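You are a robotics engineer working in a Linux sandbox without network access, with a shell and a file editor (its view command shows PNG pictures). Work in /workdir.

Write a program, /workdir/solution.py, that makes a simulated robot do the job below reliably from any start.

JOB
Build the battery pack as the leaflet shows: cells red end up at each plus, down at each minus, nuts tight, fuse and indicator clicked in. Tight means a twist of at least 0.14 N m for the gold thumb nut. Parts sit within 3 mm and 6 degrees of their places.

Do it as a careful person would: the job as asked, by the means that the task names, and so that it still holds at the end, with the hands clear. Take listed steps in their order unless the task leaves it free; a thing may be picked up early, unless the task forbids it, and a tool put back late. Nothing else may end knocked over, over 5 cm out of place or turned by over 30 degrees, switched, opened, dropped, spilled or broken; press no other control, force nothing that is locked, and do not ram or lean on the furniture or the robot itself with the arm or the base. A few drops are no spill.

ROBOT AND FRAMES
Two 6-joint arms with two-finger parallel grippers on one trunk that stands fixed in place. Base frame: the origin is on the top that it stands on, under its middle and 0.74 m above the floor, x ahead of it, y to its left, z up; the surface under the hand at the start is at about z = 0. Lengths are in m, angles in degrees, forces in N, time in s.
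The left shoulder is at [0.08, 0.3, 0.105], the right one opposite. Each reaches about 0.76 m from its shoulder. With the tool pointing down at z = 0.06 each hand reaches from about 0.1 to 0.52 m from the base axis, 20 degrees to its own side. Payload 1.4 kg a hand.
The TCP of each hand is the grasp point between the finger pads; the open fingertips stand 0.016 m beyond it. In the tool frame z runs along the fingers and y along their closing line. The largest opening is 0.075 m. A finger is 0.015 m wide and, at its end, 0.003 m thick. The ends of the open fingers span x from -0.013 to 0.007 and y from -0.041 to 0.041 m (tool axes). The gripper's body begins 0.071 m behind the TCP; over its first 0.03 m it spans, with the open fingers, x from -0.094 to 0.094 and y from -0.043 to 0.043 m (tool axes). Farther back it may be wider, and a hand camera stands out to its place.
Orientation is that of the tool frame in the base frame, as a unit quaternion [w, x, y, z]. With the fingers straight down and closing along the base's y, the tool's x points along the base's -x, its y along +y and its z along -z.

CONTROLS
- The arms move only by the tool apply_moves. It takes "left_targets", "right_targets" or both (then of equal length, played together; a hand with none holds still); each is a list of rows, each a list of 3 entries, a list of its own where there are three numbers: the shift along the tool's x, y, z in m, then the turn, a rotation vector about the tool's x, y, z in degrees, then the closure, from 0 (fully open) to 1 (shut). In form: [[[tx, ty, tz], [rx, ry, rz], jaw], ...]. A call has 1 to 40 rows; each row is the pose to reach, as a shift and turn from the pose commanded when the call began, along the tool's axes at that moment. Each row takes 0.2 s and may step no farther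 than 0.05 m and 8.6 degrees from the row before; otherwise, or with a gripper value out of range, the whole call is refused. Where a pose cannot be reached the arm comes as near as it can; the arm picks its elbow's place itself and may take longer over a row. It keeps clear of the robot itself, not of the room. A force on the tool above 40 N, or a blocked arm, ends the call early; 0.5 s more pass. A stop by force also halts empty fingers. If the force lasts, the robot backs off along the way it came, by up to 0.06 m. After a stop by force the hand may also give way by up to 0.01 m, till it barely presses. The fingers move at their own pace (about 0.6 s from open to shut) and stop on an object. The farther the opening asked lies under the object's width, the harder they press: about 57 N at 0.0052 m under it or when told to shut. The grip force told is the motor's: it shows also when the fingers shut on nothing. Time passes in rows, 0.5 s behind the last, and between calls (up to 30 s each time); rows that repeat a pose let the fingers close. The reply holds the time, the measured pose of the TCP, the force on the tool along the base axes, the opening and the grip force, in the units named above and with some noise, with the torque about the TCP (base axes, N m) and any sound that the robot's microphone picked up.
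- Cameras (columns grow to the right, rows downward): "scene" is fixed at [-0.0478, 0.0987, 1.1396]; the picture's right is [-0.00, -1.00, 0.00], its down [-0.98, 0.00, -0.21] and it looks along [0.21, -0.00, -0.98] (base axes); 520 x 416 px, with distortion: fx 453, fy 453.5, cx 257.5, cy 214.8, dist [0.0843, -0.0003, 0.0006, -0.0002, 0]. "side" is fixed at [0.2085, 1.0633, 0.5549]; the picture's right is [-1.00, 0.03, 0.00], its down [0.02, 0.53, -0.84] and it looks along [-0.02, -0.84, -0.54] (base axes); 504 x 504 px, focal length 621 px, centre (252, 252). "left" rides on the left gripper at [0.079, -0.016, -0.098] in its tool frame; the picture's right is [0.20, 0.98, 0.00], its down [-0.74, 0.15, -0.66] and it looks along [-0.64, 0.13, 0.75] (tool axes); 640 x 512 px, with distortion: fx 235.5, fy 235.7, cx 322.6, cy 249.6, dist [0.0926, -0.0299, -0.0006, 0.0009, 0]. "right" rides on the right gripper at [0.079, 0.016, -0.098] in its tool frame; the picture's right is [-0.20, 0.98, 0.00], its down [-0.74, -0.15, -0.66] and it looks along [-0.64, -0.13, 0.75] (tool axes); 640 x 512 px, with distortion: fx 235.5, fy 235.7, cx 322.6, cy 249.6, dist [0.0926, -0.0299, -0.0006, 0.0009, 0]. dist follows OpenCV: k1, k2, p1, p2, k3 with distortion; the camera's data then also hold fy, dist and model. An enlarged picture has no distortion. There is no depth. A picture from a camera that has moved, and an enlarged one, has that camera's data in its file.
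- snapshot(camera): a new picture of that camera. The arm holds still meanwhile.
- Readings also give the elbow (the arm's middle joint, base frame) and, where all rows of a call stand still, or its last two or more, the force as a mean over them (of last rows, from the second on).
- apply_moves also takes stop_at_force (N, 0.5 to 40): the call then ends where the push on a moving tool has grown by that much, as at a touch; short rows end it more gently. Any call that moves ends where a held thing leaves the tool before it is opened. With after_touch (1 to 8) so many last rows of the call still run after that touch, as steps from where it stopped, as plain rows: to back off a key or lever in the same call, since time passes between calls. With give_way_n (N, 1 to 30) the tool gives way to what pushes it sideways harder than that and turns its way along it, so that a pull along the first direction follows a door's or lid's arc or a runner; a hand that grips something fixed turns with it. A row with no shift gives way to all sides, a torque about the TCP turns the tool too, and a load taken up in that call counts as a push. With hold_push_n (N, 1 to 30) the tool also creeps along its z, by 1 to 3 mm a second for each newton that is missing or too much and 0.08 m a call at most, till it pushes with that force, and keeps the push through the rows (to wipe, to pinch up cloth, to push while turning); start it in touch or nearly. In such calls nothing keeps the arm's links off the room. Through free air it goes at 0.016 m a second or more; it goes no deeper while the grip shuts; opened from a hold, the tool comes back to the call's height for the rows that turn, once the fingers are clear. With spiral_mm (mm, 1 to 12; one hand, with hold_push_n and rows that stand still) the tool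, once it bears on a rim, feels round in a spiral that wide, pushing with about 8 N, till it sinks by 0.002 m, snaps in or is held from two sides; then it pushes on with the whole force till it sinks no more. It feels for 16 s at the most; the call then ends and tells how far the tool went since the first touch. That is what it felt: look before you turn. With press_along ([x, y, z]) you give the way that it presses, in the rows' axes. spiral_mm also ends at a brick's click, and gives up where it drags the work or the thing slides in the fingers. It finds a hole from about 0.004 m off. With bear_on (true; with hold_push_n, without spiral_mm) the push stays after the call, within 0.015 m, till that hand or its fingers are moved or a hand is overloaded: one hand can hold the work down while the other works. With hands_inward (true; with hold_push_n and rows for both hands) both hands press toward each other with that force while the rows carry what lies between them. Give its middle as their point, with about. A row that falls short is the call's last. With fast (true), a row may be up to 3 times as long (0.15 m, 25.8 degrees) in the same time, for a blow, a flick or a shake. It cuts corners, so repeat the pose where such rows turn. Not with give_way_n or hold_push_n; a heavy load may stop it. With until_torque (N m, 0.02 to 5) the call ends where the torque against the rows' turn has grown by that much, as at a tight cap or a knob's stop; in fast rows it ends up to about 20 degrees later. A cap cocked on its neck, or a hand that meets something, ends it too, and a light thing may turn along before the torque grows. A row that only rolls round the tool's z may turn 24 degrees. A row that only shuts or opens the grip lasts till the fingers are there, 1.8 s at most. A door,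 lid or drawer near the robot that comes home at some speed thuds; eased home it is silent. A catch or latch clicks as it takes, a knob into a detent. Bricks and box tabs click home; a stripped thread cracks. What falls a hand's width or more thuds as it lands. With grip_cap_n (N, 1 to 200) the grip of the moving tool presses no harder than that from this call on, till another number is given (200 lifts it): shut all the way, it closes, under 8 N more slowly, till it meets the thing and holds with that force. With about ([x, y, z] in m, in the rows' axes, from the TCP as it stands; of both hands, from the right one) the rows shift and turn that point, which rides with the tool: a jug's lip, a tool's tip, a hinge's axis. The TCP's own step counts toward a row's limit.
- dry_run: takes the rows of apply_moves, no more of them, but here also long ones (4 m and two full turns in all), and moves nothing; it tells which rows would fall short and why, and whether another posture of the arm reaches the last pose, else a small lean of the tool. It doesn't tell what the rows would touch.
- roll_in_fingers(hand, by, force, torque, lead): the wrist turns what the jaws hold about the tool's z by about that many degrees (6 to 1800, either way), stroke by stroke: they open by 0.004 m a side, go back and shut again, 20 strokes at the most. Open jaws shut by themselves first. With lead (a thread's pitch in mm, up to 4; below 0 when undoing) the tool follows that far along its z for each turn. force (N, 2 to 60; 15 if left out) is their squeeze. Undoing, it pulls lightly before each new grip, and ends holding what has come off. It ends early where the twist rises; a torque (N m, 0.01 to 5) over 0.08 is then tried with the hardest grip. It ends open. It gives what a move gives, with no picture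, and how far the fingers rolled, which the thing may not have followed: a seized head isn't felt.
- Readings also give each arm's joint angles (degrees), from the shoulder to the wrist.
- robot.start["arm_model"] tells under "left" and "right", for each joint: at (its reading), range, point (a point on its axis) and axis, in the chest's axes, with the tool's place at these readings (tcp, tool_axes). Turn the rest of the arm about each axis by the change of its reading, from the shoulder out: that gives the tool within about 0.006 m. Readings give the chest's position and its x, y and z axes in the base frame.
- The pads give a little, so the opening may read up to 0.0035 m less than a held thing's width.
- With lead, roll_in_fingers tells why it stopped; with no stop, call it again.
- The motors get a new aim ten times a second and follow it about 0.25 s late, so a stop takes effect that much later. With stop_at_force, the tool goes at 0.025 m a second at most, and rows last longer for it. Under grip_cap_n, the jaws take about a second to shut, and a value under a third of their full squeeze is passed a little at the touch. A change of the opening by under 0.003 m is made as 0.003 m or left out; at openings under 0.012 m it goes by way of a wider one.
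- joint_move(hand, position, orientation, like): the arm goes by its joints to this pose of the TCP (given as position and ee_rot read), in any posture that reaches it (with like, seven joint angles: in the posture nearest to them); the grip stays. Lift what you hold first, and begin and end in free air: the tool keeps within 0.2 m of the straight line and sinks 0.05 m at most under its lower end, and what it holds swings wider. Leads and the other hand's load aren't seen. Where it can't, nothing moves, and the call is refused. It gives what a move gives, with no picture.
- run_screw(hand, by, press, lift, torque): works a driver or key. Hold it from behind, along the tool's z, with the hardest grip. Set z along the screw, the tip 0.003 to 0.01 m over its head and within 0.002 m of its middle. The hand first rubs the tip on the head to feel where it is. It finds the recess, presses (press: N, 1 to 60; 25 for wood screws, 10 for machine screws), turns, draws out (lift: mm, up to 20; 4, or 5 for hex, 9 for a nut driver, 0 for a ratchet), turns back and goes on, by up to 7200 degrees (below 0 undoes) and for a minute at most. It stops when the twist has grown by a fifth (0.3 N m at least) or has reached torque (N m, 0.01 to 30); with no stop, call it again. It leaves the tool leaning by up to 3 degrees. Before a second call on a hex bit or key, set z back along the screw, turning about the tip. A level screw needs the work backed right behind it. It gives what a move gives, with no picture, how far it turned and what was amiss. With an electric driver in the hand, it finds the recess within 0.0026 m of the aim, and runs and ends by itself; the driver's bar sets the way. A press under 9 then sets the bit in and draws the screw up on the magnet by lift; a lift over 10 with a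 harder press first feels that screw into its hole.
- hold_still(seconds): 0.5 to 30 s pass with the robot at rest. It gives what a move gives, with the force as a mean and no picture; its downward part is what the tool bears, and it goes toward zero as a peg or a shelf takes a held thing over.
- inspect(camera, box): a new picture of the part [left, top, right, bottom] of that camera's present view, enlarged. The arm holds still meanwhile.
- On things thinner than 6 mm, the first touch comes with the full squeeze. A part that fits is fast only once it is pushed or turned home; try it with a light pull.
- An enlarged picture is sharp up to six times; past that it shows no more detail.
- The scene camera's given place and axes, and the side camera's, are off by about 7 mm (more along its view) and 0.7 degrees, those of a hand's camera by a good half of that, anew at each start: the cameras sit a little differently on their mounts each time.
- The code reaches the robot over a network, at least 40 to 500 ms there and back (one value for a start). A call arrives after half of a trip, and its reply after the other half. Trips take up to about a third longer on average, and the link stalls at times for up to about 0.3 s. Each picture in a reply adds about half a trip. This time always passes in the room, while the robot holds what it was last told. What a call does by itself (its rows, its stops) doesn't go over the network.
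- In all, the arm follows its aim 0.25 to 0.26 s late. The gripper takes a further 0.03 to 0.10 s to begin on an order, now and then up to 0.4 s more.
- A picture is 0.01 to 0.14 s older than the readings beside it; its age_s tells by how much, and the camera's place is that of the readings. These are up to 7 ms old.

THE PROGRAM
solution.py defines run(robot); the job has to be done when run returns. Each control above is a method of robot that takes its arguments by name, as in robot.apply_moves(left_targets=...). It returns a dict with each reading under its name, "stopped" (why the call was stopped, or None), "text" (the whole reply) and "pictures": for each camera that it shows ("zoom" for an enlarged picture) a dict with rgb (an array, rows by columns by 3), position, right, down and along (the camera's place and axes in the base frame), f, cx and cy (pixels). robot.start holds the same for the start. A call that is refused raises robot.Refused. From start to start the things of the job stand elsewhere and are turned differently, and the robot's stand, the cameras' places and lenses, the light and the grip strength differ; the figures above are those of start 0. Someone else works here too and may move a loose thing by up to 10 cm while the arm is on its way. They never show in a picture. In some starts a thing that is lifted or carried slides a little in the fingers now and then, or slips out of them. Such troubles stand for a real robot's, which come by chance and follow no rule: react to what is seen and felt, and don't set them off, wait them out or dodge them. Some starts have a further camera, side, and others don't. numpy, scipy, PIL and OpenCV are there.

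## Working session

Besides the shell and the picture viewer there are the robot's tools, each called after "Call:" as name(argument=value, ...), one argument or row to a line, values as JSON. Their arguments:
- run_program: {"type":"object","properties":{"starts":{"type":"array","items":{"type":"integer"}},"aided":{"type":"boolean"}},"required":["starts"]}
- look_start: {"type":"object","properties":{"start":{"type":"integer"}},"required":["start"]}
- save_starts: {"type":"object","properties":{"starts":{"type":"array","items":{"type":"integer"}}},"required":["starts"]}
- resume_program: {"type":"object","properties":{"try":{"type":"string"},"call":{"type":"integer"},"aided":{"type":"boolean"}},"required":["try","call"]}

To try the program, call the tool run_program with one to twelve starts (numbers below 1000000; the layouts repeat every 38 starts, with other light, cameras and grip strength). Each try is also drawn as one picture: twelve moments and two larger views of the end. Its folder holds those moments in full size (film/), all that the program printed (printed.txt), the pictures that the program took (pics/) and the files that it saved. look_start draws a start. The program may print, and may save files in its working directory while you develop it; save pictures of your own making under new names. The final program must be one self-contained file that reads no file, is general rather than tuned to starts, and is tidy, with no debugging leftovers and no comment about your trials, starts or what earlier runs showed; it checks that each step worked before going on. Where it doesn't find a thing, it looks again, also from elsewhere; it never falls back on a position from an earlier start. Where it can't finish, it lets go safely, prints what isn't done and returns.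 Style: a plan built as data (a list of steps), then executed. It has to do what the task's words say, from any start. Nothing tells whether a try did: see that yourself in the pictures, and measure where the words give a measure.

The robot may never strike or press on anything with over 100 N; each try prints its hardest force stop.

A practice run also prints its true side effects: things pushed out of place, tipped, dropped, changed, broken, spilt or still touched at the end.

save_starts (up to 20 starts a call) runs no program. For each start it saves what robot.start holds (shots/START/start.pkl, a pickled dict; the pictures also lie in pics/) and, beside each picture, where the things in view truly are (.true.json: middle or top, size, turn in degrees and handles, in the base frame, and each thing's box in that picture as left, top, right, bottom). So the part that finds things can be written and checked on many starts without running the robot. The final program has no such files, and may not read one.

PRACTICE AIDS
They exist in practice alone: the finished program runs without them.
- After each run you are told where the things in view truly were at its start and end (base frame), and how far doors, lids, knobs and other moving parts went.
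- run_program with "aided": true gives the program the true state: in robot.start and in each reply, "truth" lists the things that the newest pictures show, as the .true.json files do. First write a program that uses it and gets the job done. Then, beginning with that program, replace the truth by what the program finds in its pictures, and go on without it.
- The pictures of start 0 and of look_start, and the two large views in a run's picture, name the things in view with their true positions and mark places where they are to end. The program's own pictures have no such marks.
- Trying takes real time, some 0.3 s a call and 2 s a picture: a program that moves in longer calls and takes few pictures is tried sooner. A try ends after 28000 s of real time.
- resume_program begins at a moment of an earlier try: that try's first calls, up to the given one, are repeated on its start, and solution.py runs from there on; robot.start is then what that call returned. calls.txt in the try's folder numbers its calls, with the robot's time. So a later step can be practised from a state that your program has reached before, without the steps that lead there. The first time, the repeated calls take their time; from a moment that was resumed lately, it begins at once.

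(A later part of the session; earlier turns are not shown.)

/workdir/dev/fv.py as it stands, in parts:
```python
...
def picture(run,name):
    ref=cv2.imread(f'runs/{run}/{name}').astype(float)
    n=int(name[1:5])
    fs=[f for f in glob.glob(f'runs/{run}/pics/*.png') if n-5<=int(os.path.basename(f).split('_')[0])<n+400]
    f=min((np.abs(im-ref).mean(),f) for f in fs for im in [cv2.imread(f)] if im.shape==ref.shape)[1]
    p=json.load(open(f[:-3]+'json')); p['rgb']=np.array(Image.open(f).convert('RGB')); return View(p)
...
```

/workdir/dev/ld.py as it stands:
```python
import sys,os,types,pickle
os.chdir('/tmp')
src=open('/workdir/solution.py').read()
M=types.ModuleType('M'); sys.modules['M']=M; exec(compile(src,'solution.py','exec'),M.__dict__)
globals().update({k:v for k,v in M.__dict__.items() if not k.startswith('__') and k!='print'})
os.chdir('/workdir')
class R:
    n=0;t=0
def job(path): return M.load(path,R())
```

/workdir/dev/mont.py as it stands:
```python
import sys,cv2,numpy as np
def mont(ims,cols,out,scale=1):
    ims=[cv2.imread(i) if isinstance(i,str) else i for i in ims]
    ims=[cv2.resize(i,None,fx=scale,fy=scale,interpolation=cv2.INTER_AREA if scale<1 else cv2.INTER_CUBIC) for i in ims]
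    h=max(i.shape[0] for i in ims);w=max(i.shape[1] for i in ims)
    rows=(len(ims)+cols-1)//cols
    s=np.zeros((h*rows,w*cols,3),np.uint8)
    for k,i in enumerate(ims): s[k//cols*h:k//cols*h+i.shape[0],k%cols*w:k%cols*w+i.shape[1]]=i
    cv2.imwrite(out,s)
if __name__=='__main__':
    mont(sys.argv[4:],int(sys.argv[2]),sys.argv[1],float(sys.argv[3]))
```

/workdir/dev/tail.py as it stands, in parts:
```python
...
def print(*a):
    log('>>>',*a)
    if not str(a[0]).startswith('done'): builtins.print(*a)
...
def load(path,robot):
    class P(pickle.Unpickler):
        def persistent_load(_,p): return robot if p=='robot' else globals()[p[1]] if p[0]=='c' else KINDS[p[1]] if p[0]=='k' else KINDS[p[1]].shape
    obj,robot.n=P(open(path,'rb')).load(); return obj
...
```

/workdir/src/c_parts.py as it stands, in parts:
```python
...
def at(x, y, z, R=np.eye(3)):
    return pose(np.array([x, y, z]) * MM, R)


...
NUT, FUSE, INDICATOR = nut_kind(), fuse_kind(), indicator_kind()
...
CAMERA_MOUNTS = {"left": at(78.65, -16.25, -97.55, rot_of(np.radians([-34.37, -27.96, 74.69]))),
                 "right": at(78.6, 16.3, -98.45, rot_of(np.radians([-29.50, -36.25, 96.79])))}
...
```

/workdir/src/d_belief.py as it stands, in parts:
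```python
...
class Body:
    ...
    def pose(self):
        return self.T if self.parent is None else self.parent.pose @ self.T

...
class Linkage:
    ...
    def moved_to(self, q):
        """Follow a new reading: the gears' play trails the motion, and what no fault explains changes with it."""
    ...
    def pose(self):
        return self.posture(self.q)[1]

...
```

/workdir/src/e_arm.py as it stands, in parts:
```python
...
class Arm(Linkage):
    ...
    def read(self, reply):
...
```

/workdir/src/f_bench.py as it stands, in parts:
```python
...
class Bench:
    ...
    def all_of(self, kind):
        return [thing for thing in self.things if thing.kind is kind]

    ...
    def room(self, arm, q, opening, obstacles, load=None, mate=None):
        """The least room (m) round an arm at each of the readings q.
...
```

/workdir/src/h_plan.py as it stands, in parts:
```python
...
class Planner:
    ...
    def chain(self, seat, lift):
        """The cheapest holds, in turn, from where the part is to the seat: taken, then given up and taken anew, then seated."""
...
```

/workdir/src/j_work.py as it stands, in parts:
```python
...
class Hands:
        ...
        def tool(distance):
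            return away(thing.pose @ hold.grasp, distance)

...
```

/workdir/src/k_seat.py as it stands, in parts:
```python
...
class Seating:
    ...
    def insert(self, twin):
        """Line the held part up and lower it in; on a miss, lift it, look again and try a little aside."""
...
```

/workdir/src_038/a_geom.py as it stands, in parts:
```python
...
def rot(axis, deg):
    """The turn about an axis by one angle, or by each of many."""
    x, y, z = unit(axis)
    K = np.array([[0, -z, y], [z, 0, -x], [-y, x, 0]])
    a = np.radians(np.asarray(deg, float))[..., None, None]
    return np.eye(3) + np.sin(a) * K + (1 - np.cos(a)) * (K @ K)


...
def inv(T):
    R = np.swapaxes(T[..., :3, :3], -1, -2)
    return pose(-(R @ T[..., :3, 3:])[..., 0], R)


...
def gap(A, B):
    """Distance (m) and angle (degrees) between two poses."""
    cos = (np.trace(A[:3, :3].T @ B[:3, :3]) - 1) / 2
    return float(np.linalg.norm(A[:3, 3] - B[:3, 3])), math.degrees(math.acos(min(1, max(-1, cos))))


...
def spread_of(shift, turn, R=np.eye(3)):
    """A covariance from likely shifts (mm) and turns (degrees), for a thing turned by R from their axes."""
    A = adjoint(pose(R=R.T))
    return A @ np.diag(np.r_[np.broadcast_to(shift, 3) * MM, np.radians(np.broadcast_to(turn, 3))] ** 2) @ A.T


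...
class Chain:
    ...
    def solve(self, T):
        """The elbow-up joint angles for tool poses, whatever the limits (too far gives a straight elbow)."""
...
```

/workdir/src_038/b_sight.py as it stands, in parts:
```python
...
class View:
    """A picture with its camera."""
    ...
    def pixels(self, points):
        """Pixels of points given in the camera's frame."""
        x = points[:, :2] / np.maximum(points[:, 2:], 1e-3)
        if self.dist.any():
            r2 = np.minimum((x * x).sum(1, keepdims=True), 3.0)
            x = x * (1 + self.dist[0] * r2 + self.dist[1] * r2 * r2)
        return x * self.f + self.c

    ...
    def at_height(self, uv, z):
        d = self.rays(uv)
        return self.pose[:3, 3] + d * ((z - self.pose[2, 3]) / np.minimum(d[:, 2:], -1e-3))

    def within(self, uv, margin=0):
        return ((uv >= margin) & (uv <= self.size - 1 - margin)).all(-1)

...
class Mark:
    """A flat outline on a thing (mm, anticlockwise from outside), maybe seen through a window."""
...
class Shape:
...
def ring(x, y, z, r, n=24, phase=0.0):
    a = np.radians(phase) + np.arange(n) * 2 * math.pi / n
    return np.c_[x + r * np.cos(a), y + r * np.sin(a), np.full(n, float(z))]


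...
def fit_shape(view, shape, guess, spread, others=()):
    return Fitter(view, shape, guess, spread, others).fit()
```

Call:
run_program(
  starts=[19,31,10,3],
)

```text
start 19: the program ran to its end; ended at 1668 s after 1049 calls; force stops 0; side effects: none; picture: runs/040_start19/film.png
truly, at the start (base frame, m): pack base middle [0.215, -0.005, 0.046], turned -87.0 degrees; lithium cell middle [0.231, -0.208, 0.037], turned -78.0 degrees; lithium cell middle [0.242, -0.259, 0.037], turned -78.0 degrees; lithium cell middle [0.253, -0.31, 0.037], turned -78.0 degrees; lithium cell middle [0.284, -0.197, 0.037], turned -78.0 degrees; lithium cell middle [0.295, -0.248, 0.037], turned -78.0 degrees; lithium cell middle [0.306, -0.299, 0.037], turned -78.0 degrees; spacer frame middle [0.263, 0.263, 0.02], turned -92.0 degrees; contact bridge middle [0.333, 0.261, 0.021], turned -92.0 degrees; gold thumb nut middle [0.078, -0.05, 0.007], turned -93.0 degrees; gold thumb nut middle [0.064, -0.175, 0.007], turned 36.0 degrees; plug-in fuse middle [0.074, 0.142, 0.015], turned -55.0 degrees; charge indicator middle [0.145, 0.217, 0.008], turned -99.0 degrees; frame rest middle [0.298, 0.262, 0.008], turned -92.0 degrees; cell block middle [0.268, -0.253, 0.008], turned -78.0 degrees; leaflet middle [0.562, -0.047, 0.133], turned -84.0 degrees
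truly, at the end (base frame, m): pack base middle [0.219, -0.003, 0.046], turned -88.0 degrees; lithium cell middle [0.217, 0.054, 0.041], turned -149.0 degrees; lithium cell middle [0.221, -0.037, 0.041], turned -31.0 degrees; lithium cell middle [0.22, -0.015, 0.041], turned -144.0 degrees; lithium cell middle [0.219, 0.008, 0.041], turned -135.0 degrees; lithium cell middle [0.218, 0.031, 0.041], turned -144.0 degrees; lithium cell middle [0.222, -0.06, 0.041], turned -167.0 degrees; spacer frame middle [0.219, -0.003, 0.052], turned -87.0 degrees; contact bridge middle [0.219, -0.003, 0.085], turned -87.0 degrees; gold thumb nut middle [0.216, 0.079, 0.088], turned 174.0 degrees; gold thumb nut middle [0.213, -0.022, 0.098], turned -43.0 degrees; plug-in fuse middle [0.074, 0.142, 0.015], turned -55.0 degrees; charge indicator middle [0.145, 0.217, 0.008], turned -99.0 degrees; cell block middle [0.268, -0.253, 0.008], turned -78.0 degrees; keypad board middle [0.24, -0.635, 0.027], turned -90.0 degrees; frame rest middle [0.298, 0.262, 0.008], turned -92.0 degrees
nut 2 on its stud: the nut was moved to where it can be gripped
both nuts tight: row 1 steps farther than a row can; nothing moved
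both nuts tight: the fingers shut to 31 mm on the nut
both nuts tight: the fingers shut to 32 mm on the nut
both nuts tight: the fingers shut to 32 mm on the nut
both nuts tight: the fingers shut to 31 mm on the nut
both nuts tight: the fingers shut to 31 mm on the nut
both nuts tight: the fingers shut to 31 mm on the nut
both nuts tight: the fingers shut to 31 mm on the nut
gave up: the fingers shut to 31 mm on the nut
not done: both nuts tight; fuse clicked in; indicator clicked in
END calls 1048 t 1667.6 real 1859

start 31: the program ran to its end; ended at 1201 s after 901 calls; force stops 0; side effects: none; picture: runs/040_start31/film.png
truly, at the start (base frame, m): pack base middle [0.181, 0.008, 0.046], turned -50.0 degrees; lithium cell middle [0.278, -0.162, 0.037], turned -110.0 degrees; lithium cell middle [0.26, -0.211, 0.037], turned -110.0 degrees; lithium cell middle [0.242, -0.26, 0.037], turned -110.0 degrees; lithium cell middle [0.328, -0.181, 0.037], turned -110.0 degrees; lithium cell middle [0.31, -0.23, 0.037], turned -110.0 degrees; lithium cell middle [0.299, -0.353, 0.033], turned -72.0 degrees; spacer frame middle [0.226, 0.261, 0.02], turned -89.0 degrees; contact bridge middle [0.296, 0.262, 0.021], turned -89.0 degrees; gold thumb nut middle [0.171, -0.154, 0.007], turned -72.0 degrees; gold thumb nut middle [0.094, -0.175, 0.007], turned -120.0 degrees; plug-in fuse middle [0.14, 0.357, 0.005], turned -51.0 degrees; charge indicator middle [0.114, 0.157, 0.008], turned -173.0 degrees; cell block middle [0.285, -0.221, 0.008], turned -110.0 degrees; frame rest middle [0.261, 0.261, 0.008], turned -89.0 degrees; leaflet middle [0.5, 0.064, 0.133], turned -90.0 degrees
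truly, at the end (base frame, m): pack base middle [0.18, 0.006, 0.046], turned -50.0 degrees; lithium cell middle [0.143, 0.05, 0.041], turned -11.0 degrees; lithium cell middle [0.202, -0.02, 0.04], turned -69.0 degrees; lithium cell middle [0.217, -0.038, 0.04], turned -77.0 degrees; lithium cell middle [0.158, 0.033, 0.04], turned -60.0 degrees; lithium cell middle [0.187, -0.003, 0.04], turned 15.0 degrees; lithium cell middle [0.173, 0.016, 0.04], turned 13.0 degrees; spacer frame middle [0.18, 0.006, 0.052], turned -50.0 degrees; contact bridge middle [0.18, 0.007, 0.078], turned -50.0 degrees; gold thumb nut middle [0.128, 0.07, 0.09], turned 10.0 degrees; gold thumb nut middle [0.232, -0.057, 0.089], turned 128.0 degrees; plug-in fuse middle [0.14, 0.357, 0.005], turned -51.0 degrees; charge indicator middle [0.114, 0.157, 0.008], turned -173.0 degrees; keypad board middle [0.19, -0.635, 0.027], turned -90.0 degrees; fuse holder middle [0.155, 0.225, 0.005], turned -90.0 degrees; frame rest middle [0.261, 0.261, 0.008], turned -89.0 degrees
fuse clicked in: no hand can take the fuse
fuse clicked in: no hand can take the fuse
fuse clicked in: no hand can take the fuse
fuse clicked in: no hand can take the fuse
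fuse clicked in: no hand can take the fuse
fuse clicked in: no hand can take the fuse
fuse clicked in: no hand can take the fuse
fuse clicked in: no hand can take the fuse
gave up: no hand can take the fuse
not done: fuse clicked in; indicator clicked in
END calls 901 t 1201.1 real 1420

start 10: the program ran to its end; ended at 1234 s after 901 calls; force stops 0; side effects: none; picture: runs/040_start10/film.png
truly, at the start (base frame, m): pack base middle [0.272, 0.079, 0.046], turned -44.0 degrees; lithium cell middle [0.306, -0.103, 0.037], turned -84.0 degrees; lithium cell middle [0.312, -0.155, 0.037], turned -84.0 degrees; lithium cell middle [0.317, -0.206, 0.037], turned -84.0 degrees; lithium cell middle [0.36, -0.097, 0.037], turned -84.0 degrees; lithium cell middle [0.365, -0.149, 0.037], turned -84.0 degrees; lithium cell middle [0.26, -0.335, 0.033], turned 126.0 degrees; spacer frame middle [0.38, 0.282, 0.02], turned -85.0 degrees; contact bridge middle [0.45, 0.289, 0.021], turned -85.0 degrees; gold thumb nut middle [0.228, -0.103, 0.007], turned -95.0 degrees; gold thumb nut middle [0.104, -0.166, 0.007], turned 131.0 degrees; plug-in fuse middle [0.239, 0.391, 0.005], turned -35.0 degrees; charge indicator middle [0.248, 0.24, 0.011], turned 15.0 degrees; frame rest middle [0.415, 0.286, 0.008], turned -85.0 degrees; fuse holder middle [0.275, 0.24, 0.005], turned -95.0 degrees; cell block middle [0.338, -0.152, 0.008], turned -84.0 degrees
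truly, at the end (base frame, m): pack base middle [0.273, 0.079, 0.046], turned -45.0 degrees; lithium cell middle [0.232, 0.12, 0.04], turned -68.0 degrees; lithium cell middle [0.297, 0.056, 0.04], turned -68.0 degrees; lithium cell middle [0.314, 0.039, 0.04], turned -21.0 degrees; lithium cell middle [0.265, 0.087, 0.04], turned -67.0 degrees; lithium cell middle [0.248, 0.104, 0.04], turned -156.0 degrees; lithium cell middle [0.28, 0.071, 0.04], turned 129.0 degrees; spacer frame middle [0.273, 0.08, 0.052], turned -45.0 degrees; contact bridge middle [0.273, 0.08, 0.078], turned -45.0 degrees; gold thumb nut middle [0.214, 0.137, 0.089], turned -128.0 degrees; gold thumb nut middle [0.331, 0.022, 0.089], turned -112.0 degrees; plug-in fuse middle [0.247, 0.105, 0.088], turned -45.0 degrees; charge indicator middle [0.294, 0.059, 0.087], turned -45.0 degrees; keypad board middle [0.29, -0.585, 0.027], turned -90.0 degrees; fuse holder middle [0.276, 0.24, 0.005], turned -95.0 degrees; plate rest middle [0.33, -0.585, 0.009], turned -90.0 degrees
END calls 901 t 1233.4 real 1426

start 3: the program ran to its end; ended at 1792 s after 3146 calls; force stops 0; side effects: none; picture: runs/040_start3/film.png
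truly, at the start (base frame, m): pack base middle [0.301, 0.452, 0.046], turned -28.0 degrees; lithium cell middle [0.316, 0.317, 0.037], turned -79.0 degrees; lithium cell middle [0.327, 0.266, 0.037], turned -79.0 degrees; lithium cell middle [0.337, 0.215, 0.037], turned -79.0 degrees; lithium cell middle [0.369, 0.327, 0.037], turned -79.0 degrees; lithium cell middle [0.379, 0.276, 0.037], turned -79.0 degrees; lithium cell middle [0.39, 0.225, 0.037], turned -79.0 degrees; spacer frame middle [0.316, 0.742, 0.02], turned -84.0 degrees; contact bridge middle [0.386, 0.75, 0.021], turned -84.0 degrees; gold thumb nut middle [0.224, 0.33, 0.007], turned -104.0 degrees; gold thumb nut middle [0.226, 0.126, 0.007], turned 67.0 degrees; plug-in fuse middle [0.138, 0.683, 0.005], turned 108.0 degrees; charge indicator middle [0.1, 0.603, 0.008], turned -108.0 degrees; cell block middle [0.353, 0.271, 0.008], turned -79.0 degrees; switch plate middle [0.37, -0.185, 0.021], turned -90.0 degrees; plate rest middle [0.33, -0.185, 0.009], turned -90.0 degrees
truly, at the end (base frame, m): pack base middle [0.301, 0.452, 0.046], turned -28.0 degrees; lithium cell middle [0.25, 0.479, 0.041], turned -62.0 degrees; lithium cell middle [0.326, 0.265, 0.037], turned -79.0 degrees; lithium cell middle [0.271, 0.468, 0.041], turned -112.0 degrees; lithium cell middle [0.291, 0.458, 0.041], turned -121.0 degrees; lithium cell middle [0.331, 0.436, 0.041], turned 59.0 degrees; lithium cell middle [0.311, 0.447, 0.041], turned 23.0 degrees; spacer frame middle [0.316, 0.742, 0.02], turned -84.0 degrees; contact bridge middle [0.386, 0.75, 0.021], turned -84.0 degrees; gold thumb nut middle [0.224, 0.33, 0.007], turned -104.0 degrees; gold thumb nut middle [0.226, 0.126, 0.007],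 turned 67.0 degrees; plug-in fuse middle [0.138, 0.683, 0.005], turned 108.0 degrees; charge indicator middle [0.1, 0.603, 0.008], turned -108.0 degrees; keypad case middle [0.33, -0.43, 0.011], turned -90.0 degrees; cell block middle [0.353, 0.271, 0.008], turned -79.0 degrees; fuse holder middle [0.255, 0.675, 0.005], turned -90.0 degrees
cell red end up at plus 3: the left arm was stopped: stopped in row 6 (left hand): the held thing left the tool; the commanded pose is now the measured one
cell red end up at plus 3: the cell is not where it was
cell red end up at plus 3: the cell is not where it was
not found: cell
not found: cell
not found: cell
not found: cell
cell red end down at minus 3: no cell is to be found
not found: cell
cell red end down at minus 3: no cell is to be found
not found: cell
cell red end down at minus 3: no cell is to be found
not found: cell
cell red end down at minus 3: no cell is to be found
not found: cell
cell red end down at minus 3: no cell is to be found
not found: cell
cell red end down at minus 3: no cell is to be found
not found: cell
cell red end down at minus 3: no cell is to be found
not found: cell
cell red end down at minus 3: no cell is to be found
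gave up: no cell is to be found
not done: cell red end down at minus 3; spacer over the cells; bridge on the cells; nut 1 on its stud; nut 2 on its stud; both nuts tight; fuse clicked in; indicator clicked in
END calls 3146 t 1791.6 real 2320
```

```bash
cd /workdir; awk '/STEP 8/,0' runs/040_start19/log.txt | grep -v "creep\| find " | cut -c1-170 | head -150
```

```text
c385 t570 STEP 8 nut 1 on its stud real 551
c385 t570   plan nut [ 72.16 -49.29  -0.01] L+0@7 0.8 6s
c388 t584     look l nut 0.85/96 d0.7 a0.1
c391 t587     look l nut 0.84/95 d0.4 a0.1
c394 t592     gripped w 19.7 F 56
c396 t594     look l nut 0.87/61 d0.8 a1.9
c396 t594   plan nut [ 70.97 -45.02  24.22] L-2@6 1.0 3s
c399 t606     look l nut 0.91/61 d0.3 a0.7
c400 t606     look l nut 0.96/47 d0.1 a0.2; bas 0.93/361 d0.5 a0.1; bri 0.96/151 d0.2 a0.0; cel 0.00/0 d0.0 a0.0
c406 t613       pack 0.79/507 off 0.6
c406 t613       pack 0.79/506 off 0.7
c406 t613     look l nut 0.84/61 d0.1 a0.2; bas 0.78/318 d0.5 a0.1; bri 0.99/125 d0.1 a0.0; cel 0.00/0 d0.0 a0.0
c406 t613     doubt 16.2 0.44 F [-0.2 -0.9 -0.2]
c410 t622       pack 0.79/518 off 0.4
c410 t622       pack 0.79/522 off 4.9
c410 t622     look r nut 0.82/14 d0.0 a0.0; bas 0.72/308 d0.7 a0.1; bri 0.95/157 d1.1 a0.1; cel 0.00/0 d0.0 a0.0
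c411 t622     look r nut 0.83/30 d0.4 a0.5; bas 0.82/18 d0.0 a0.0; bri 0.96/228 d0.2 a0.1; cel 0.00/0 d0.0 a0.0
c415 t630     down 5.6 0.43 F [ 2.7 -1.2  6.2]
c416 t630     look r nut 0.82/28 d0.4 a0.0; bas 0.00/0 d0.0 a0.0; bri 0.95/232 d0.1 a0.0; cel 0.00/0 d0.0 a0.0
c416 t630     seen 5.9 0.55 F [ 2.7 -1.2  6.2]
c422 t642     look r nut 0.80/42 d0.2 a0.1; bas 0.00/0 d0.0 a0.0; bri 0.96/229 d0.2 a0.0; cel 0.00/0 d0.0 a0.0
c422 t642     home 5.6 0.07 F [-0.1 -0.9 -1.3]
c429 t661     look l bas 1.00/130 d0.5 a0.1; bri 0.83/177 d0.3 a0.1; nut 0.94/53 d0.3 a0.1
c431 t663     look l bas 0.94/95 d0.2 a0.1; bri 0.89/148 d0.1 a0.1; nut 0.86/95 d0.1 a0.1
c438 t675       pack 0.76/486 off 0.9
c438 t675       pack 0.75/485 off 0.9
c438 t675     look l bas 0.68/205 d0.9 a0.1; bri 0.91/169 d0.2 a0.1; nut 0.83/92 d0.4 a0.2
c441 t680     look l bas 0.93/89 d1.0 a0.1; bri 0.89/144 d0.4 a0.1; nut 0.85/94 d0.2 a0.0
c441 t680     stroke 240 h 4.35 [0.04] l tilt 0
c448 t692       pack 0.77/484 off 0.5
c448 t692       pack 0.77/485 off 0.5
c448 t692     look l bas 0.69/200 d0.5 a0.1; bri 0.92/169 d0.2 a0.1; nut 0.81/92 d0.2 a0.1
c451 t697     look l bas 1.00/71 d0.2 a0.0; bri 0.89/146 d0.1 a0.0; nut 0.88/95 d0.1 a0.1
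c451 t697     stroke 240 h 3.51 [0.] l tilt 0
c458 t709       pack 0.79/492 off 0.3
c458 t709       pack 0.77/494 off 0.3
c458 t709     look l bas 0.75/173 d0.2 a0.0; bri 0.93/167 d0.2 a0.0; nut 0.81/92 d0.1 a0.0
c461 t714     look l bas 0.97/81 d0.4 a0.0; bri 0.89/144 d0.1 a0.0; nut 0.84/93 d0.1 a0.0
c461 t714     stroke 240 h 2.80 [0.03] l tilt 0
c468 t726       pack 0.77/496 off 0.2
c468 t726       pack 0.77/494 off 0.4
c468 t726     look l bas 0.70/198 d0.2 a0.0; bri 0.93/167 d0.1 a0.0; nut 0.77/92 d0.1 a0.0
c471 t731     look l bas 0.94/92 d0.5 a0.1; bri 0.89/144 d0.2 a0.0; nut 0.85/93 d0.0 a0.0
c471 t731     stroke 240 h 2.08 [-0.01] l tilt 0
c478 t742       pack 0.79/546 off 0.8
c478 t742       pack 0.78/543 off 1.2
c478 t742     look l bas 0.77/257 d0.6 a0.1; bri 0.98/146 d0.2 a0.1; nut 0.85/92 d0.1 a0.0
c481 t747     look l bas 0.91/90 d0.5 a0.1; bri 0.89/147 d0.3 a0.1; nut 0.85/95 d0.0 a0.1
c481 t747     stroke 209 h 1.47 [0.03] l tilt 0
c482 t750 >>> done: nut 1 on its stud
c482 t750 STEP 9 nut 2 on its stud real 742
c482 t750   plan nut [  57.66 -174.74    0.03] R+15@7_R+0@7 12.8 10s
c488 t777     look r nut 0.81/97 d1.4 a0.2
c491 t780     look r nut 0.85/97 d0.2 a0.1
c496 t788     gripped w 20.0 F 16
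c497 t790   plan nut [  57.36 -179.66   22.12] R+15@7_R+0@7 10.2 10s
c504 t811 >>> nut 2 on its stud: the nut was moved to where it can be gripped
c512 t822   found ['nut'] missing []
c512 t822   plan nut [ 131.28 -106.97   16.61] L+170@8~R+0@7 10.2 17s
c517 t852     look l nut 0.96/69 d0.8 a0.7
c520 t855     look l nut 0.96/68 d0.1 a0.7
c524 t861     gripped w 19.7 F 56
c526 t863     look l nut 0.94/36 d0.3 a2.6
c526 t863   plan nut [ 130.06 -103.07   38.1 ] L-173@9~R-10@8 9.9 4s
c529 t874     look l nut 0.94/34 d0.2 a1.3
c533 t881     look r nut 0.82/57 d1.9 a0.6
c537 t885     look r nut 0.83/53 d0.5 a0.2
c541 t891     gripped w 19.7 F 56
c544 t894     look r nut 0.80/59 d0.2 a2.9
c544 t894   plan nut [241.08  42.74 249.72] R+7@7 1.8 3s
c549 t907     look r nut 0.85/59 d0.0 a1.1
c550 t907     look r nut 0.87/49 d0.0 a0.4; bas 0.87/360 d0.6 a0.1; bri 0.98/227 d0.2 a0.1; nut 0.88/38 d0.1 a0.0
c554 t912     look r nut 0.92/43 d0.0 a0.3; bas 0.80/360 d0.4 a0.1; bri 0.98/191 d0.2 a0.0; nut 0.94/13 d0.0 a0.0
c554 t912     doubt 17.8 0.46 F [ 1.2 -0.2  0.4]
c557 t920     look l nut 0.00/0 d0.0 a0.0; bas 0.74/319 d1.0 a0.1; bri 0.94/100 d0.6 a0.0; nut 0.83/49 d0.2 a0.0
c558 t920     look l nut 0.70/20 d0.0 a0.0; bas 0.97/14 d0.0 a0.0; bri 0.96/122 d0.3 a0.0; nut 0.91/66 d0.4 a0.2
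c563 t927     look l nut 0.68/14 d0.0 a0.0; bas 0.00/0 d0.0 a0.0; bri 0.95/133 d0.1 a0.0; nut 0.88/77 d0.1 a0.2
c563 t927     seen 6.3 0.29 F [-0.1  0.2  0.4]
c569 t938     look l nut 0.63/46 d8.1 a2.9; bas 0.00/0 d0.0 a0.0; bri 0.96/125 d0.1 a0.0; nut 0.85/78 d0.1 a0.1
c569 t938     home -1.8 0.40 F [-1.  -0.8 -0.4]
c575 t953     look r bas 0.96/215 d0.7 a0.1; bri 1.00/92 d0.2 a0.1; nut 0.90/65 d1.0 a0.5
c577 t956     look r bas 0.98/237 d0.4 a0.1; bri 1.00/85 d0.1 a0.0; nut 0.88/80 d0.2 a0.5
c579 t960 >>> done: nut 2 on its stud
c579 t960 STEP 10 both nuts tight real 966
c582 t963     look r bas 0.97/210 d0.9 a0.1; bri 0.97/128 d0.1 a0.0; nut 0.93/60 d0.1 a0.1
c584 t966     look r bas 0.87/276 d0.2 a0.0; bri 0.97/142 d0.1 a0.0; nut 0.90/75 d0.2 a0.2
c594 t979       pack 0.74/661 off 1.4
c594 t979       pack 0.74/658 off 1.4
c594 t979     look r bas 0.78/375 d1.3 a0.1; bri 0.85/121 d0.3 a0.1; nut 0.82/53 d0.4 a0.2
c596 t982     look r bas 0.83/272 d0.6 a0.0; bri 0.99/62 d0.2 a0.1; nut 0.84/61 d0.4 a0.1
c596 t982     stroke 84 h -2.85 [ 0.02  0.02  0.   -0.  ] r tilt 10
c599 t986 >>> both nuts tight: row 1 steps farther than a row can; nothing moved
c607 t997       pack 0.78/490 off 0.8
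c607 t997       pack 0.78/486 off 0.8
c607 t997     look r bas 0.84/244 d0.6 a0.1; bri 0.98/114 d0.2 a0.1; nut 0.84/45 d0.2 a0.1
c609 t1000       pack 0.72/588 off 0.2
c609 t1000       pack 0.72/587 off 0.2
c609 t1000     look r bas 0.86/253 d0.1 a0.0; bri 0.98/141 d0.1 a0.1; nut 0.84/62 d0.2 a0.1
c617 t1011       pack 0.72/817 off 0.5
c617 t1011       pack 0.72/817 off 0.5
c617 t1011     look r bas 0.83/394 d0.5 a0.2; bri 0.90/150 d0.4 a0.2; nut 0.80/54 d0.1 a0.1
c619 t1014       pack 0.78/511 off 0.6
c619 t1014       pack 0.78/511 off 0.7
c619 t1014     look r bas 0.85/237 d0.3 a0.1; bri 0.99/67 d0.1 a0.0; nut 0.72/59 d0.6 a0.6
c619 t1014     stroke 72 h -3.08 [ 0.01  0.01 -0.04] r tilt 20
c627 t1024       pack 0.73/820 off 0.5
c627 t1024       pack 0.73/819 off 0.5
c627 t1024     look r bas 0.82/404 d0.4 a0.2; bri 0.91/153 d0.4 a0.2; nut 0.78/54 d0.4 a0.1
c629 t1027       pack 0.75/519 off 1.4
c629 t1027       pack 0.75/519 off 2.3
c629 t1027     look r bas 0.81/246 d0.4 a0.1; bri 0.99/62 d0.1 a0.0; nut 0.67/61 d0.5 a0.4
c629 t1027     stroke 72 h -3.12 [0.02 0.02 0.02] r tilt 20
c637 t1038       pack 0.75/822 off 0.2
c637 t1038       pack 0.75/821 off 0.3
c637 t1038     look r bas 0.85/394 d0.3 a0.1; bri 0.95/153 d0.2 a0.1; nut 0.74/54 d0.5 a0.1
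c639 t1041       pack 0.71/520 off 0.4
c639 t1041       pack 0.72/520 off 0.8
c639 t1041     look r bas 0.90/222 d0.2 a0.1; bri 0.99/65 d0.1 a0.1; nut 0.67/59 d0.2 a0.1
c639 t1041     stroke 72 h -2.94 [-0.    0.06  0.02] r tilt 20
c646 t1056     look l bas 1.00/132 d0.7 a0.1; bri 0.83/179 d0.4 a0.1; nut 0.96/53 d0.2 a0.1
c648 t1058     look l bas 1.00/74 d0.4 a0.1; bri 0.91/152 d0.5 a0.1; nut 0.83/95 d0.2 a0.1
c663 t1080       pack 0.74/474 off 1.4
c663 t1080       pack 0.74/470 off 2.1
c663 t1080     look l bas 0.68/213 d1.2 a0.3; bri 0.91/156 d0.3 a0.1; nut 0.83/92 d0.2 a0.1
c666 t1085     look l bas 1.00/87 d0.4 a0.0; bri 0.85/157 d0.2 a0.1; nut 0.85/83 d0.2 a0.1
c666 t1085     stroke 240 h 1.12 [0.08 0.04 0.05 0.02 0.05 0.05 0.05 0.04 0.   0.04] l tilt 0
c673 t1100     look r bas 0.93/225 d0.2 a0.1; bri 0.98/105 d0.1 a0.1; nut 0.85/42 d0.1 a0.1
c675 t1102       pack 0.73/564 off 0.3
c675 t1102       pack 0.74/564 off 1.1
c675 t1102     look r bas 0.88/217 d0.3 a0.1; bri 0.97/132 d0.1 a0.1; nut 0.63/60 d0.1 a0.1
c683 t1113       pack 0.67/731 off 0.6
c683 t1113       pack 0.67/730 off 0.4
c683 t1113     look r bas 0.80/312 d0.4 a0.0; bri 0.92/132 d0.4 a0.2; nut 0.66/55 d0.1 a0.3
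c685 t1116       pack 0.73/511 off 0.3
c685 t1116       pack 0.73/513 off 0.4
c685 t1116     look r bas 0.82/213 d0.3 a0.0; bri 0.94/66 d0.2 a0.1; nut 0.70/57 d0.1 a0.1
c685 t1116     stroke 72 h -3.10 [0.06 0.01 0.02] r tilt 30
c693 t1127       pack 0.71/733 off 0.1
c693 t1127       pack 0.71/733 off 0.1
c693 t1127     look r bas 0.76/318 d0.3 a0.0; bri 0.97/140 d0.3 a0.2; nut 0.72/53 d0.1 a0.1
c695 t1130       pack 0.73/515 off 1.0
c695 t1130       pack 0.73/516 off 1.5
c695 t1130     look r bas 0.75/237 d0.5 a0.1; bri 0.95/65 d0.1 a0.1; nut 0.75/60 d0.3 a0.1
c695 t1130     stroke 72 h -3.13 [-0.01  0.01  0.03] r tilt 30
c703 t1141       pack 0.64/726 off 0.6
c703 t1141       pack 0.65/725 off 0.8
c703 t1141     look r bas 0.78/313 d0.5 a0.1; bri 0.95/139 d0.4 a0.2; nut 0.71/52 d0.3 a0.2
c705 t1144       pack 0.72/513 off 1.5
c705 t1144       pack 0.71/517 off 2.0
c705 t1144     look r bas 0.72/244 d0.6 a0.1; bri 0.98/66 d0.2 a0.1; nut 0.74/60 d0.4 a0.2
```

```bash
cd /workdir; r=runs/040_start19; python3 dev/mont.py view/m.png 3 0.8 $r/v0431.jpg $r/v0481.jpg $r/v0550.jpg $r/v0563.jpg $r/v0569.jpg $r/v0577.jpg; grep -n "STEP 7" -A28 $r/log.txt | grep -v creep | cut -c1-150 | tail -16
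```

```text
204-c370 t550     look l bri 0.83/232 d0.0 a0.0; bas 0.97/25 d0.2 a0.0; cel 0.00/0 d0.0 a0.0
205-c376 t558     look l bri 0.92/217 d0.0 a0.1; bas 1.00/154 d0.6 a0.1; cel 0.00/0 d0.0 a0.0
206-c376 t558     doubt 25.6 0.23 F [-0.2  0.1 -1.2]
211-c381 t566     down -0.0 0.26 F [ 0.4 -1.8  3.8]
212-c382 t566     look l bri 0.88/185 d0.0 a0.0; bas 0.99/168 d0.4 a0.1; cel 0.00/0 d0.0 a0.0
213-c382 t566     seen 0.1 0.40 F [ 0.4 -1.8  3.8]
214-c385 t570     look l bri 0.96/241 d0.8 a0.1; bas 0.99/186 d0.2 a0.0; cel 0.00/0 d0.0 a0.0
215-c385 t570     home -0.4 0.33 F [-0.6  1.5 -1.2]
216-c385 t570 >>> done: bridge on the cells
217-c385 t570 STEP 8 nut 1 on its stud real 551
218-c385 t570   plan nut [ 72.16 -49.29  -0.01] L+0@7 0.8 6s
219-c388 t584     look l nut 0.85/96 d0.7 a0.1
220-c391 t587     look l nut 0.84/95 d0.4 a0.1
221-c394 t592     gripped w 19.7 F 56
222-c396 t594     look l nut 0.87/61 d0.8 a1.9
223-c396 t594   plan nut [ 70.97 -45.02  24.22] L-2@6 1.0 3s
```

View /workdir/view/m.png

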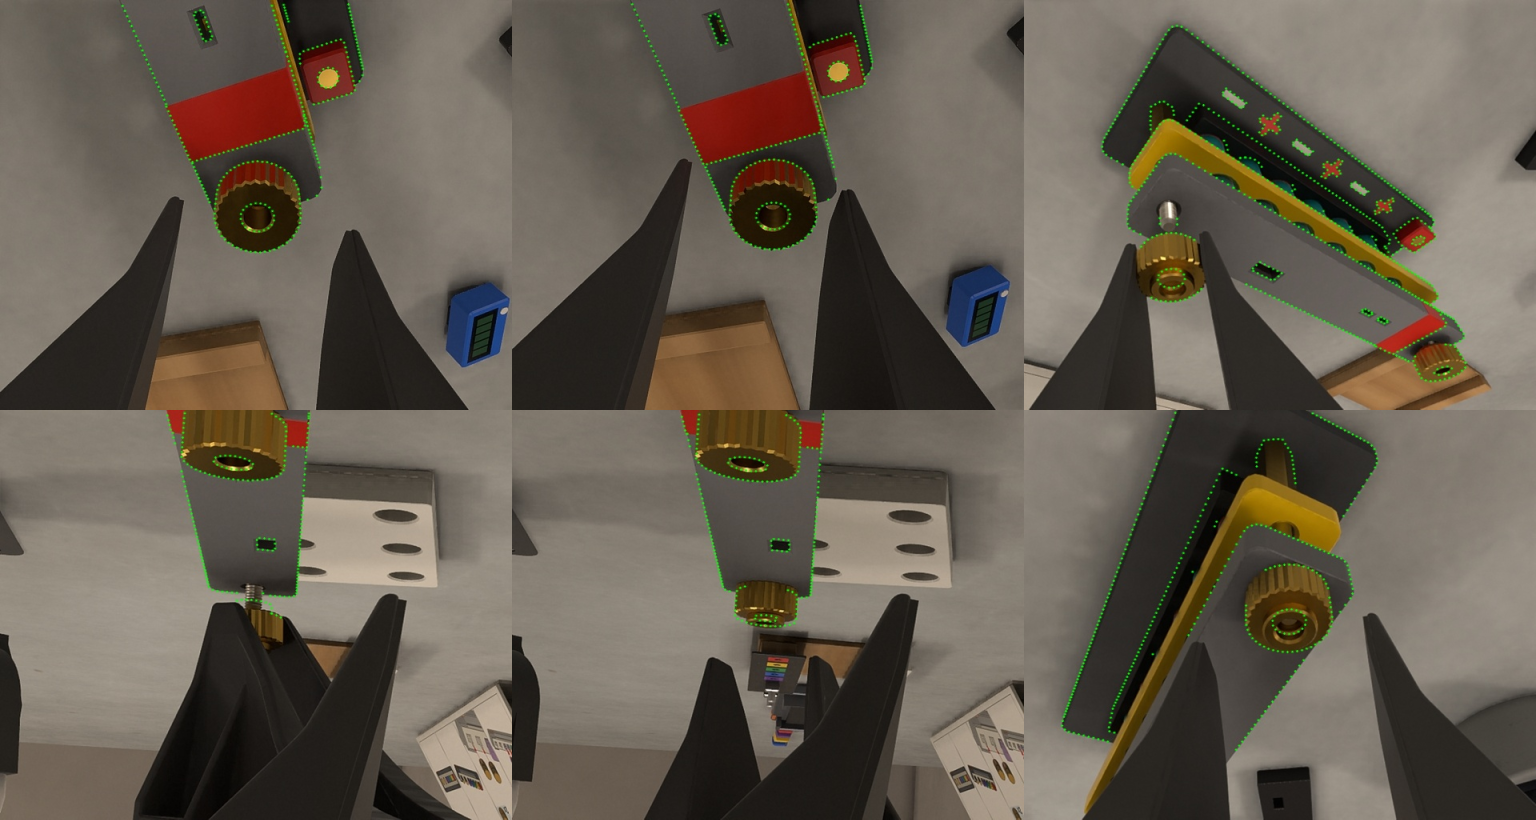

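```bash
cd /workdir; cat dev/fv.py; ls runs/040_start19/pics | sed -n '1,3p'; ls runs/040_start19/pics | wc -l; ls runs/040_start19 | grep -E "^(f|v)05[0-7]"| tr '\n' ' '
```

```text
"""python3 dev/fv.py run state call kindindex side: rerun the finder on the picture behind f<call>.jpg"""
import sys,glob; sys.path.insert(0,'/workdir/dev')
from ld import *
import json
from PIL import Image
def picture(run,name):
    ref=cv2.imread(f'runs/{run}/{name}').astype(float)
    n=int(name[1:5])
    fs=[f for f in glob.glob(f'runs/{run}/pics/*.png') if n-5<=int(os.path.basename(f).split('_')[0])<n+400]
    f=min((np.abs(im-ref).mean(),f) for f in fs for im in [cv2.imread(f)] if im.shape==ref.shape)[1]
    p=json.load(open(f[:-3]+'json')); p['rgb']=np.array(Image.open(f).convert('RGB')); return View(p)
if __name__=='__main__':
    run,state,call,k,side=sys.argv[1:6]
    j=job(f'/workdir/runs/{run}/{state}.pkl'); kind,count,clues=INVENTORY[int(k)]
    v=picture(run,'f%04d.jpg'%int(call)); arm=j.bench.arms[side=='right']; arm.moved_to(arm.chain.solve(v.told@inv(CAMERA_MOUNTS[side])))
    v.name=side; v.pose=arm.camera.pose
    th=j.bench.all_of(kind)[0]; print(th.pose[:3,3]); j.bench.lose(th)
    v=j.finder.prepared(v); mid,a=v.spots[clues[0][0]]; pl=v.at_height(mid,clues[0][1][2]/1000)
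    print(mid,pl,a*np.linalg.norm(pl-v.pose[:3,3],axis=1)**2*1e6)
    for t in j.bench.things: print(t.kind.name, v.covered([(t.shape,t.pose,0.001)])[mid[:,1].astype(int),mid[:,0].astype(int)])
    print([s.merit for s in j.finder.sightings(v,kind,clues[0],1)]); print(arm.chain.limits,arm.chain.crook)
    h,s,val=tints(v); print(h[250,300],s[250,300],val[250,300])
000_left.json
000_left.png
000_right.json
520
f0512.jpg v0517.jpg v0520.jpg v0526.jpg v0529.jpg v0533.jpg v0537.jpg v0544.jpg v0549.jpg v0550.jpg v0554.jpg v0557.jpg v0558.jpg v0563.jpg v0569.jpg v0575.jpg v0577.jpg 
```

```bash
cd /workdir; cat > /tmp/p1.py <<'EOF'
import sys; sys.path.insert(0,'/workdir/dev')
from fv import *
out=[]
for n in ('f0512','v0517','v0520','v0526','v0533','v0537','v0544','v0577'):
    v=picture('040_start19',n+'.jpg'); cv2.imwrite(f'/tmp/{n}.png',v.rgb[:,:,::-1]); pickle.dump(v.__dict__,open(f'/tmp/{n}.pkl','wb'))
EOF
OMP_NUM_THREADS=1 python3 /tmp/p1.py; python3 dev/mont.py view/m.png 4 0.62 /tmp/f0512.png /tmp/v0517.png /tmp/v0520.png /tmp/v0526.png /tmp/v0533.png /tmp/v0537.png /tmp/v0544.png /tmp/v0577.png; grep "c512" runs/040_start19/log.txt
```

```text
c512 t822   find nut yellow right 0.95@0.13,-0.11 0.92@0.13,-0.11 0.84@0.13,-0.12 0.78@0.13,-0.12
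c512 t822   found ['nut'] missing []
c512 t822   plan nut [ 131.28 -106.97   16.61] L+170@8~R+0@7 10.2 17s
```

View /workdir/view/m.png

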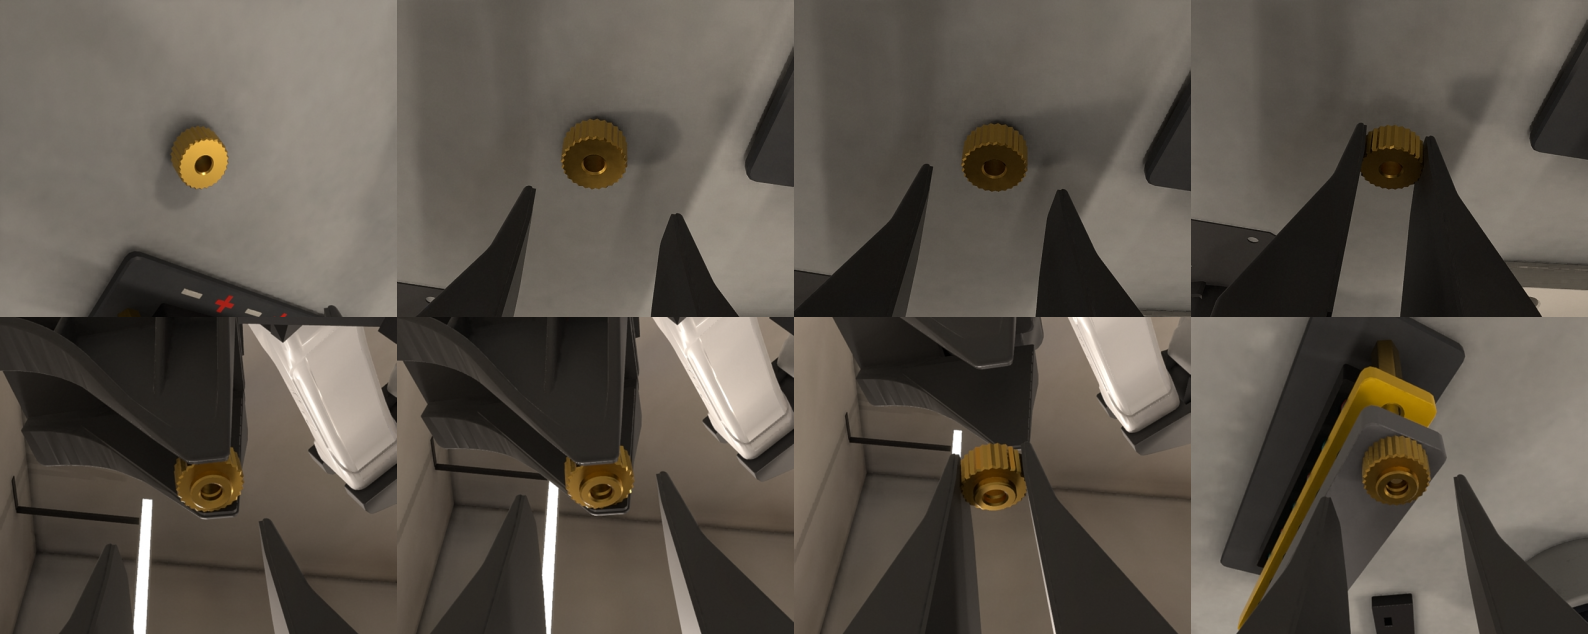

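```bash
cd /workdir; cat > /tmp/p2.py <<'EOF'
import sys; sys.path[:0]=['/workdir/src']
from l_job import *
import pickle
np.set_printoptions(precision=2,suppress=True)
def shape(r1,r2):
    return Shape(NUT.shape.solids,NUT.shape.marks+[Mark(ring(0,0,0,r)[::-1],"any") for r in (r1,r2) if r])
for n,uv,z in (('f0512',(320,255),.0085),('v0517',(320,250),.0085),('v0520',(322,252),.0085),('v0577',(330,247),.086)):
    v=View.__new__(View); v.__dict__=pickle.load(open(f'/tmp/{n}.pkl','rb'))
    p=v.at_height(uv,z)[0]; row=[]
    for r1,r2 in((0,0),(6.3,0),(6.3,3.2),(6.3,3.8),(6.0,3.5)):
        s=shape(r1,r2); sc=[]
        for R in(np.eye(3),rot(X,180)):
            T=pose(p,R)@at(0,0,-8.5); f=fit_shape(v,s,inv(v.pose)@T,spread_of((3,3,8),(3,3,.01))); sc.append(f.score)
        row.append('%.2f/%.2f'%tuple(sc))
    print(n,row)
EOF
OMP_NUM_THREADS=1 python3 /tmp/p2.py
```

```text
f0512 ['0.86/0.95', '0.86/0.75', '0.86/0.67', '0.86/0.65', '0.86/0.64']
v0517 ['0.90/0.97', '0.90/0.76', '0.90/0.66', '0.90/0.62', '0.90/0.61']
v0520 ['0.89/0.96', '0.89/0.78', '0.89/0.68', '0.89/0.67', '0.89/0.64']
v0577 ['0.91/0.87', '0.91/0.90', '0.91/0.89', '0.91/0.87', '0.91/0.89']
```

```bash
cd /workdir; cat > /tmp/p3.py <<'EOF'
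import sys,glob,json; sys.path.insert(0,'/workdir/dev')
from ld import *
from PIL import Image
j=job('/workdir/runs/040_start19/s10_579.pkl'); nuts=sorted(j.bench.all_of(NUT),key=lambda t:t.T[0,3])
S=Shape(NUT.shape.solids,NUT.shape.marks+[Mark(ring(0,0,0,r)[::-1],"any") for r in (6.3,3.3)])
res={0:[],1:[]}
for f in sorted(glob.glob('runs/040_start19/pics/*.png'))[-175:-75]:
    p=json.load(open(f[:-3]+'json')); p['rgb']=np.array(Image.open(f).convert('RGB')); v=View(p)
    for arm in j.bench.arms:
        q=arm.chain.solve(v.told@inv(CAMERA_MOUNTS[arm.side]))
        if gap(arm.chain.tool(q),v.told@inv(CAMERA_MOUNTS[arm.side]))[0]>.001 or arm.chain.room(q)<0: continue
        arm.moved_to(q); cam=arm.camera.pose
        for k,nut in enumerate(nuts):
            sc=[]
            for R in(np.eye(3),rot(X,180)):
                T=inv(cam)@nut.pose@at(0,0,8.5,R)@at(0,0,-8.5)
                if T[2,3]<.05 or not v.within(v.pixels(T[None,:3,3]),40)[0]: break
                ft=fit_shape(v,S,T,spread_of((2,2,3),(3,3,.01))); sc.append(ft.score)
            if len(sc)==2 and max(sc)>.7: res[k].append((round(sc[0],2),round(sc[1],2),int(v.f[0]/T[2,3])))
print('upright',res[0]); print('flipped',res[1])
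EOF
OMP_NUM_THREADS=1 python3 /tmp/p3.py
```

```text
upright [(0.71, 0.39, 3676), (0.65, 0.79, 1694), (0.76, 0.51, 3857), (0.94, 0.72, 2975), (0.9, 0.64, 5297), (0.8, 0.64, 5237), (0.9, 0.65, 5345), (0.87, 0.7, 5256), (0.91, 0.65, 5392), (0.87, 0.7, 5283), (0.91, 0.67, 5384), (0.86, 0.67, 5293), (0.91, 0.68, 5406), (0.92, 0.69, 5320), (0.89, 0.66, 5438)]
flipped []
```

```bash
cd /workdir; sed -i 's/\[-175:-75\]/[-260:-165]/' /tmp/p3.py; sed -i "s/if len(sc)==2 and max(sc)>.7: res\[k\]/if len(sc)==2 and max(sc)>.7 and k: res[k]/" /tmp/p3.py; ls runs/040_start19/pics/*.png | wc -l;  sed -i 's/\[-260:-165\]/[125:175]/' /tmp/p3.py; OMP_NUM_THREADS=1 python3 /tmp/p3.py
```

```text
260
upright []
flipped []
```

```bash
cd /workdir; python3 - <<'EOF'
import re
s=open('/tmp/p3.py').read()
s=s.replace("for f in sorted(glob.glob('runs/040_start19/pics/*.png'))[125:175]:","for f in [f for f in sorted(glob.glob('runs/040_start19/pics/*.png')) if 540<int(os.path.basename(f).split('_')[0])<720]:")
s=s.replace("print('upright'","print(f); print('upright'")
open('/tmp/p3.py','w').write(s)
EOF
ls runs/040_start19/pics/*.png | sort -V| sed -n '150p;200p;230p;260p'; OMP_NUM_THREADS=1 python3 /tmp/p3.py
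```

```text
runs/040_start19/pics/485_zoom.png
runs/040_start19/pics/753_zoom.png
runs/040_start19/pics/916_zoom.png
runs/040_start19/pics/1104_zoom.png
runs/040_start19/pics/705_zoom.png
upright []
flipped [(0.8, 0.79, 4759), (0.88, 0.86, 3828), (0.87, 0.83, 3523), (0.67, 0.89, 3593), (0.92, 0.9, 4189), (0.9, 0.87, 5388), (0.93, 0.89, 4089), (0.87, 0.83, 5408), (0.89, 0.8, 4663), (0.88, 0.79, 5360), (0.86, 0.84, 4043), (0.83, 0.7, 5392), (0.77, 0.78, 4771), (0.7, 0.72, 5395), (0.74, 0.77, 4805), (0.7, 0.72, 5380), (0.76, 0.77, 4836), (0.73, 0.73, 5393)]
```

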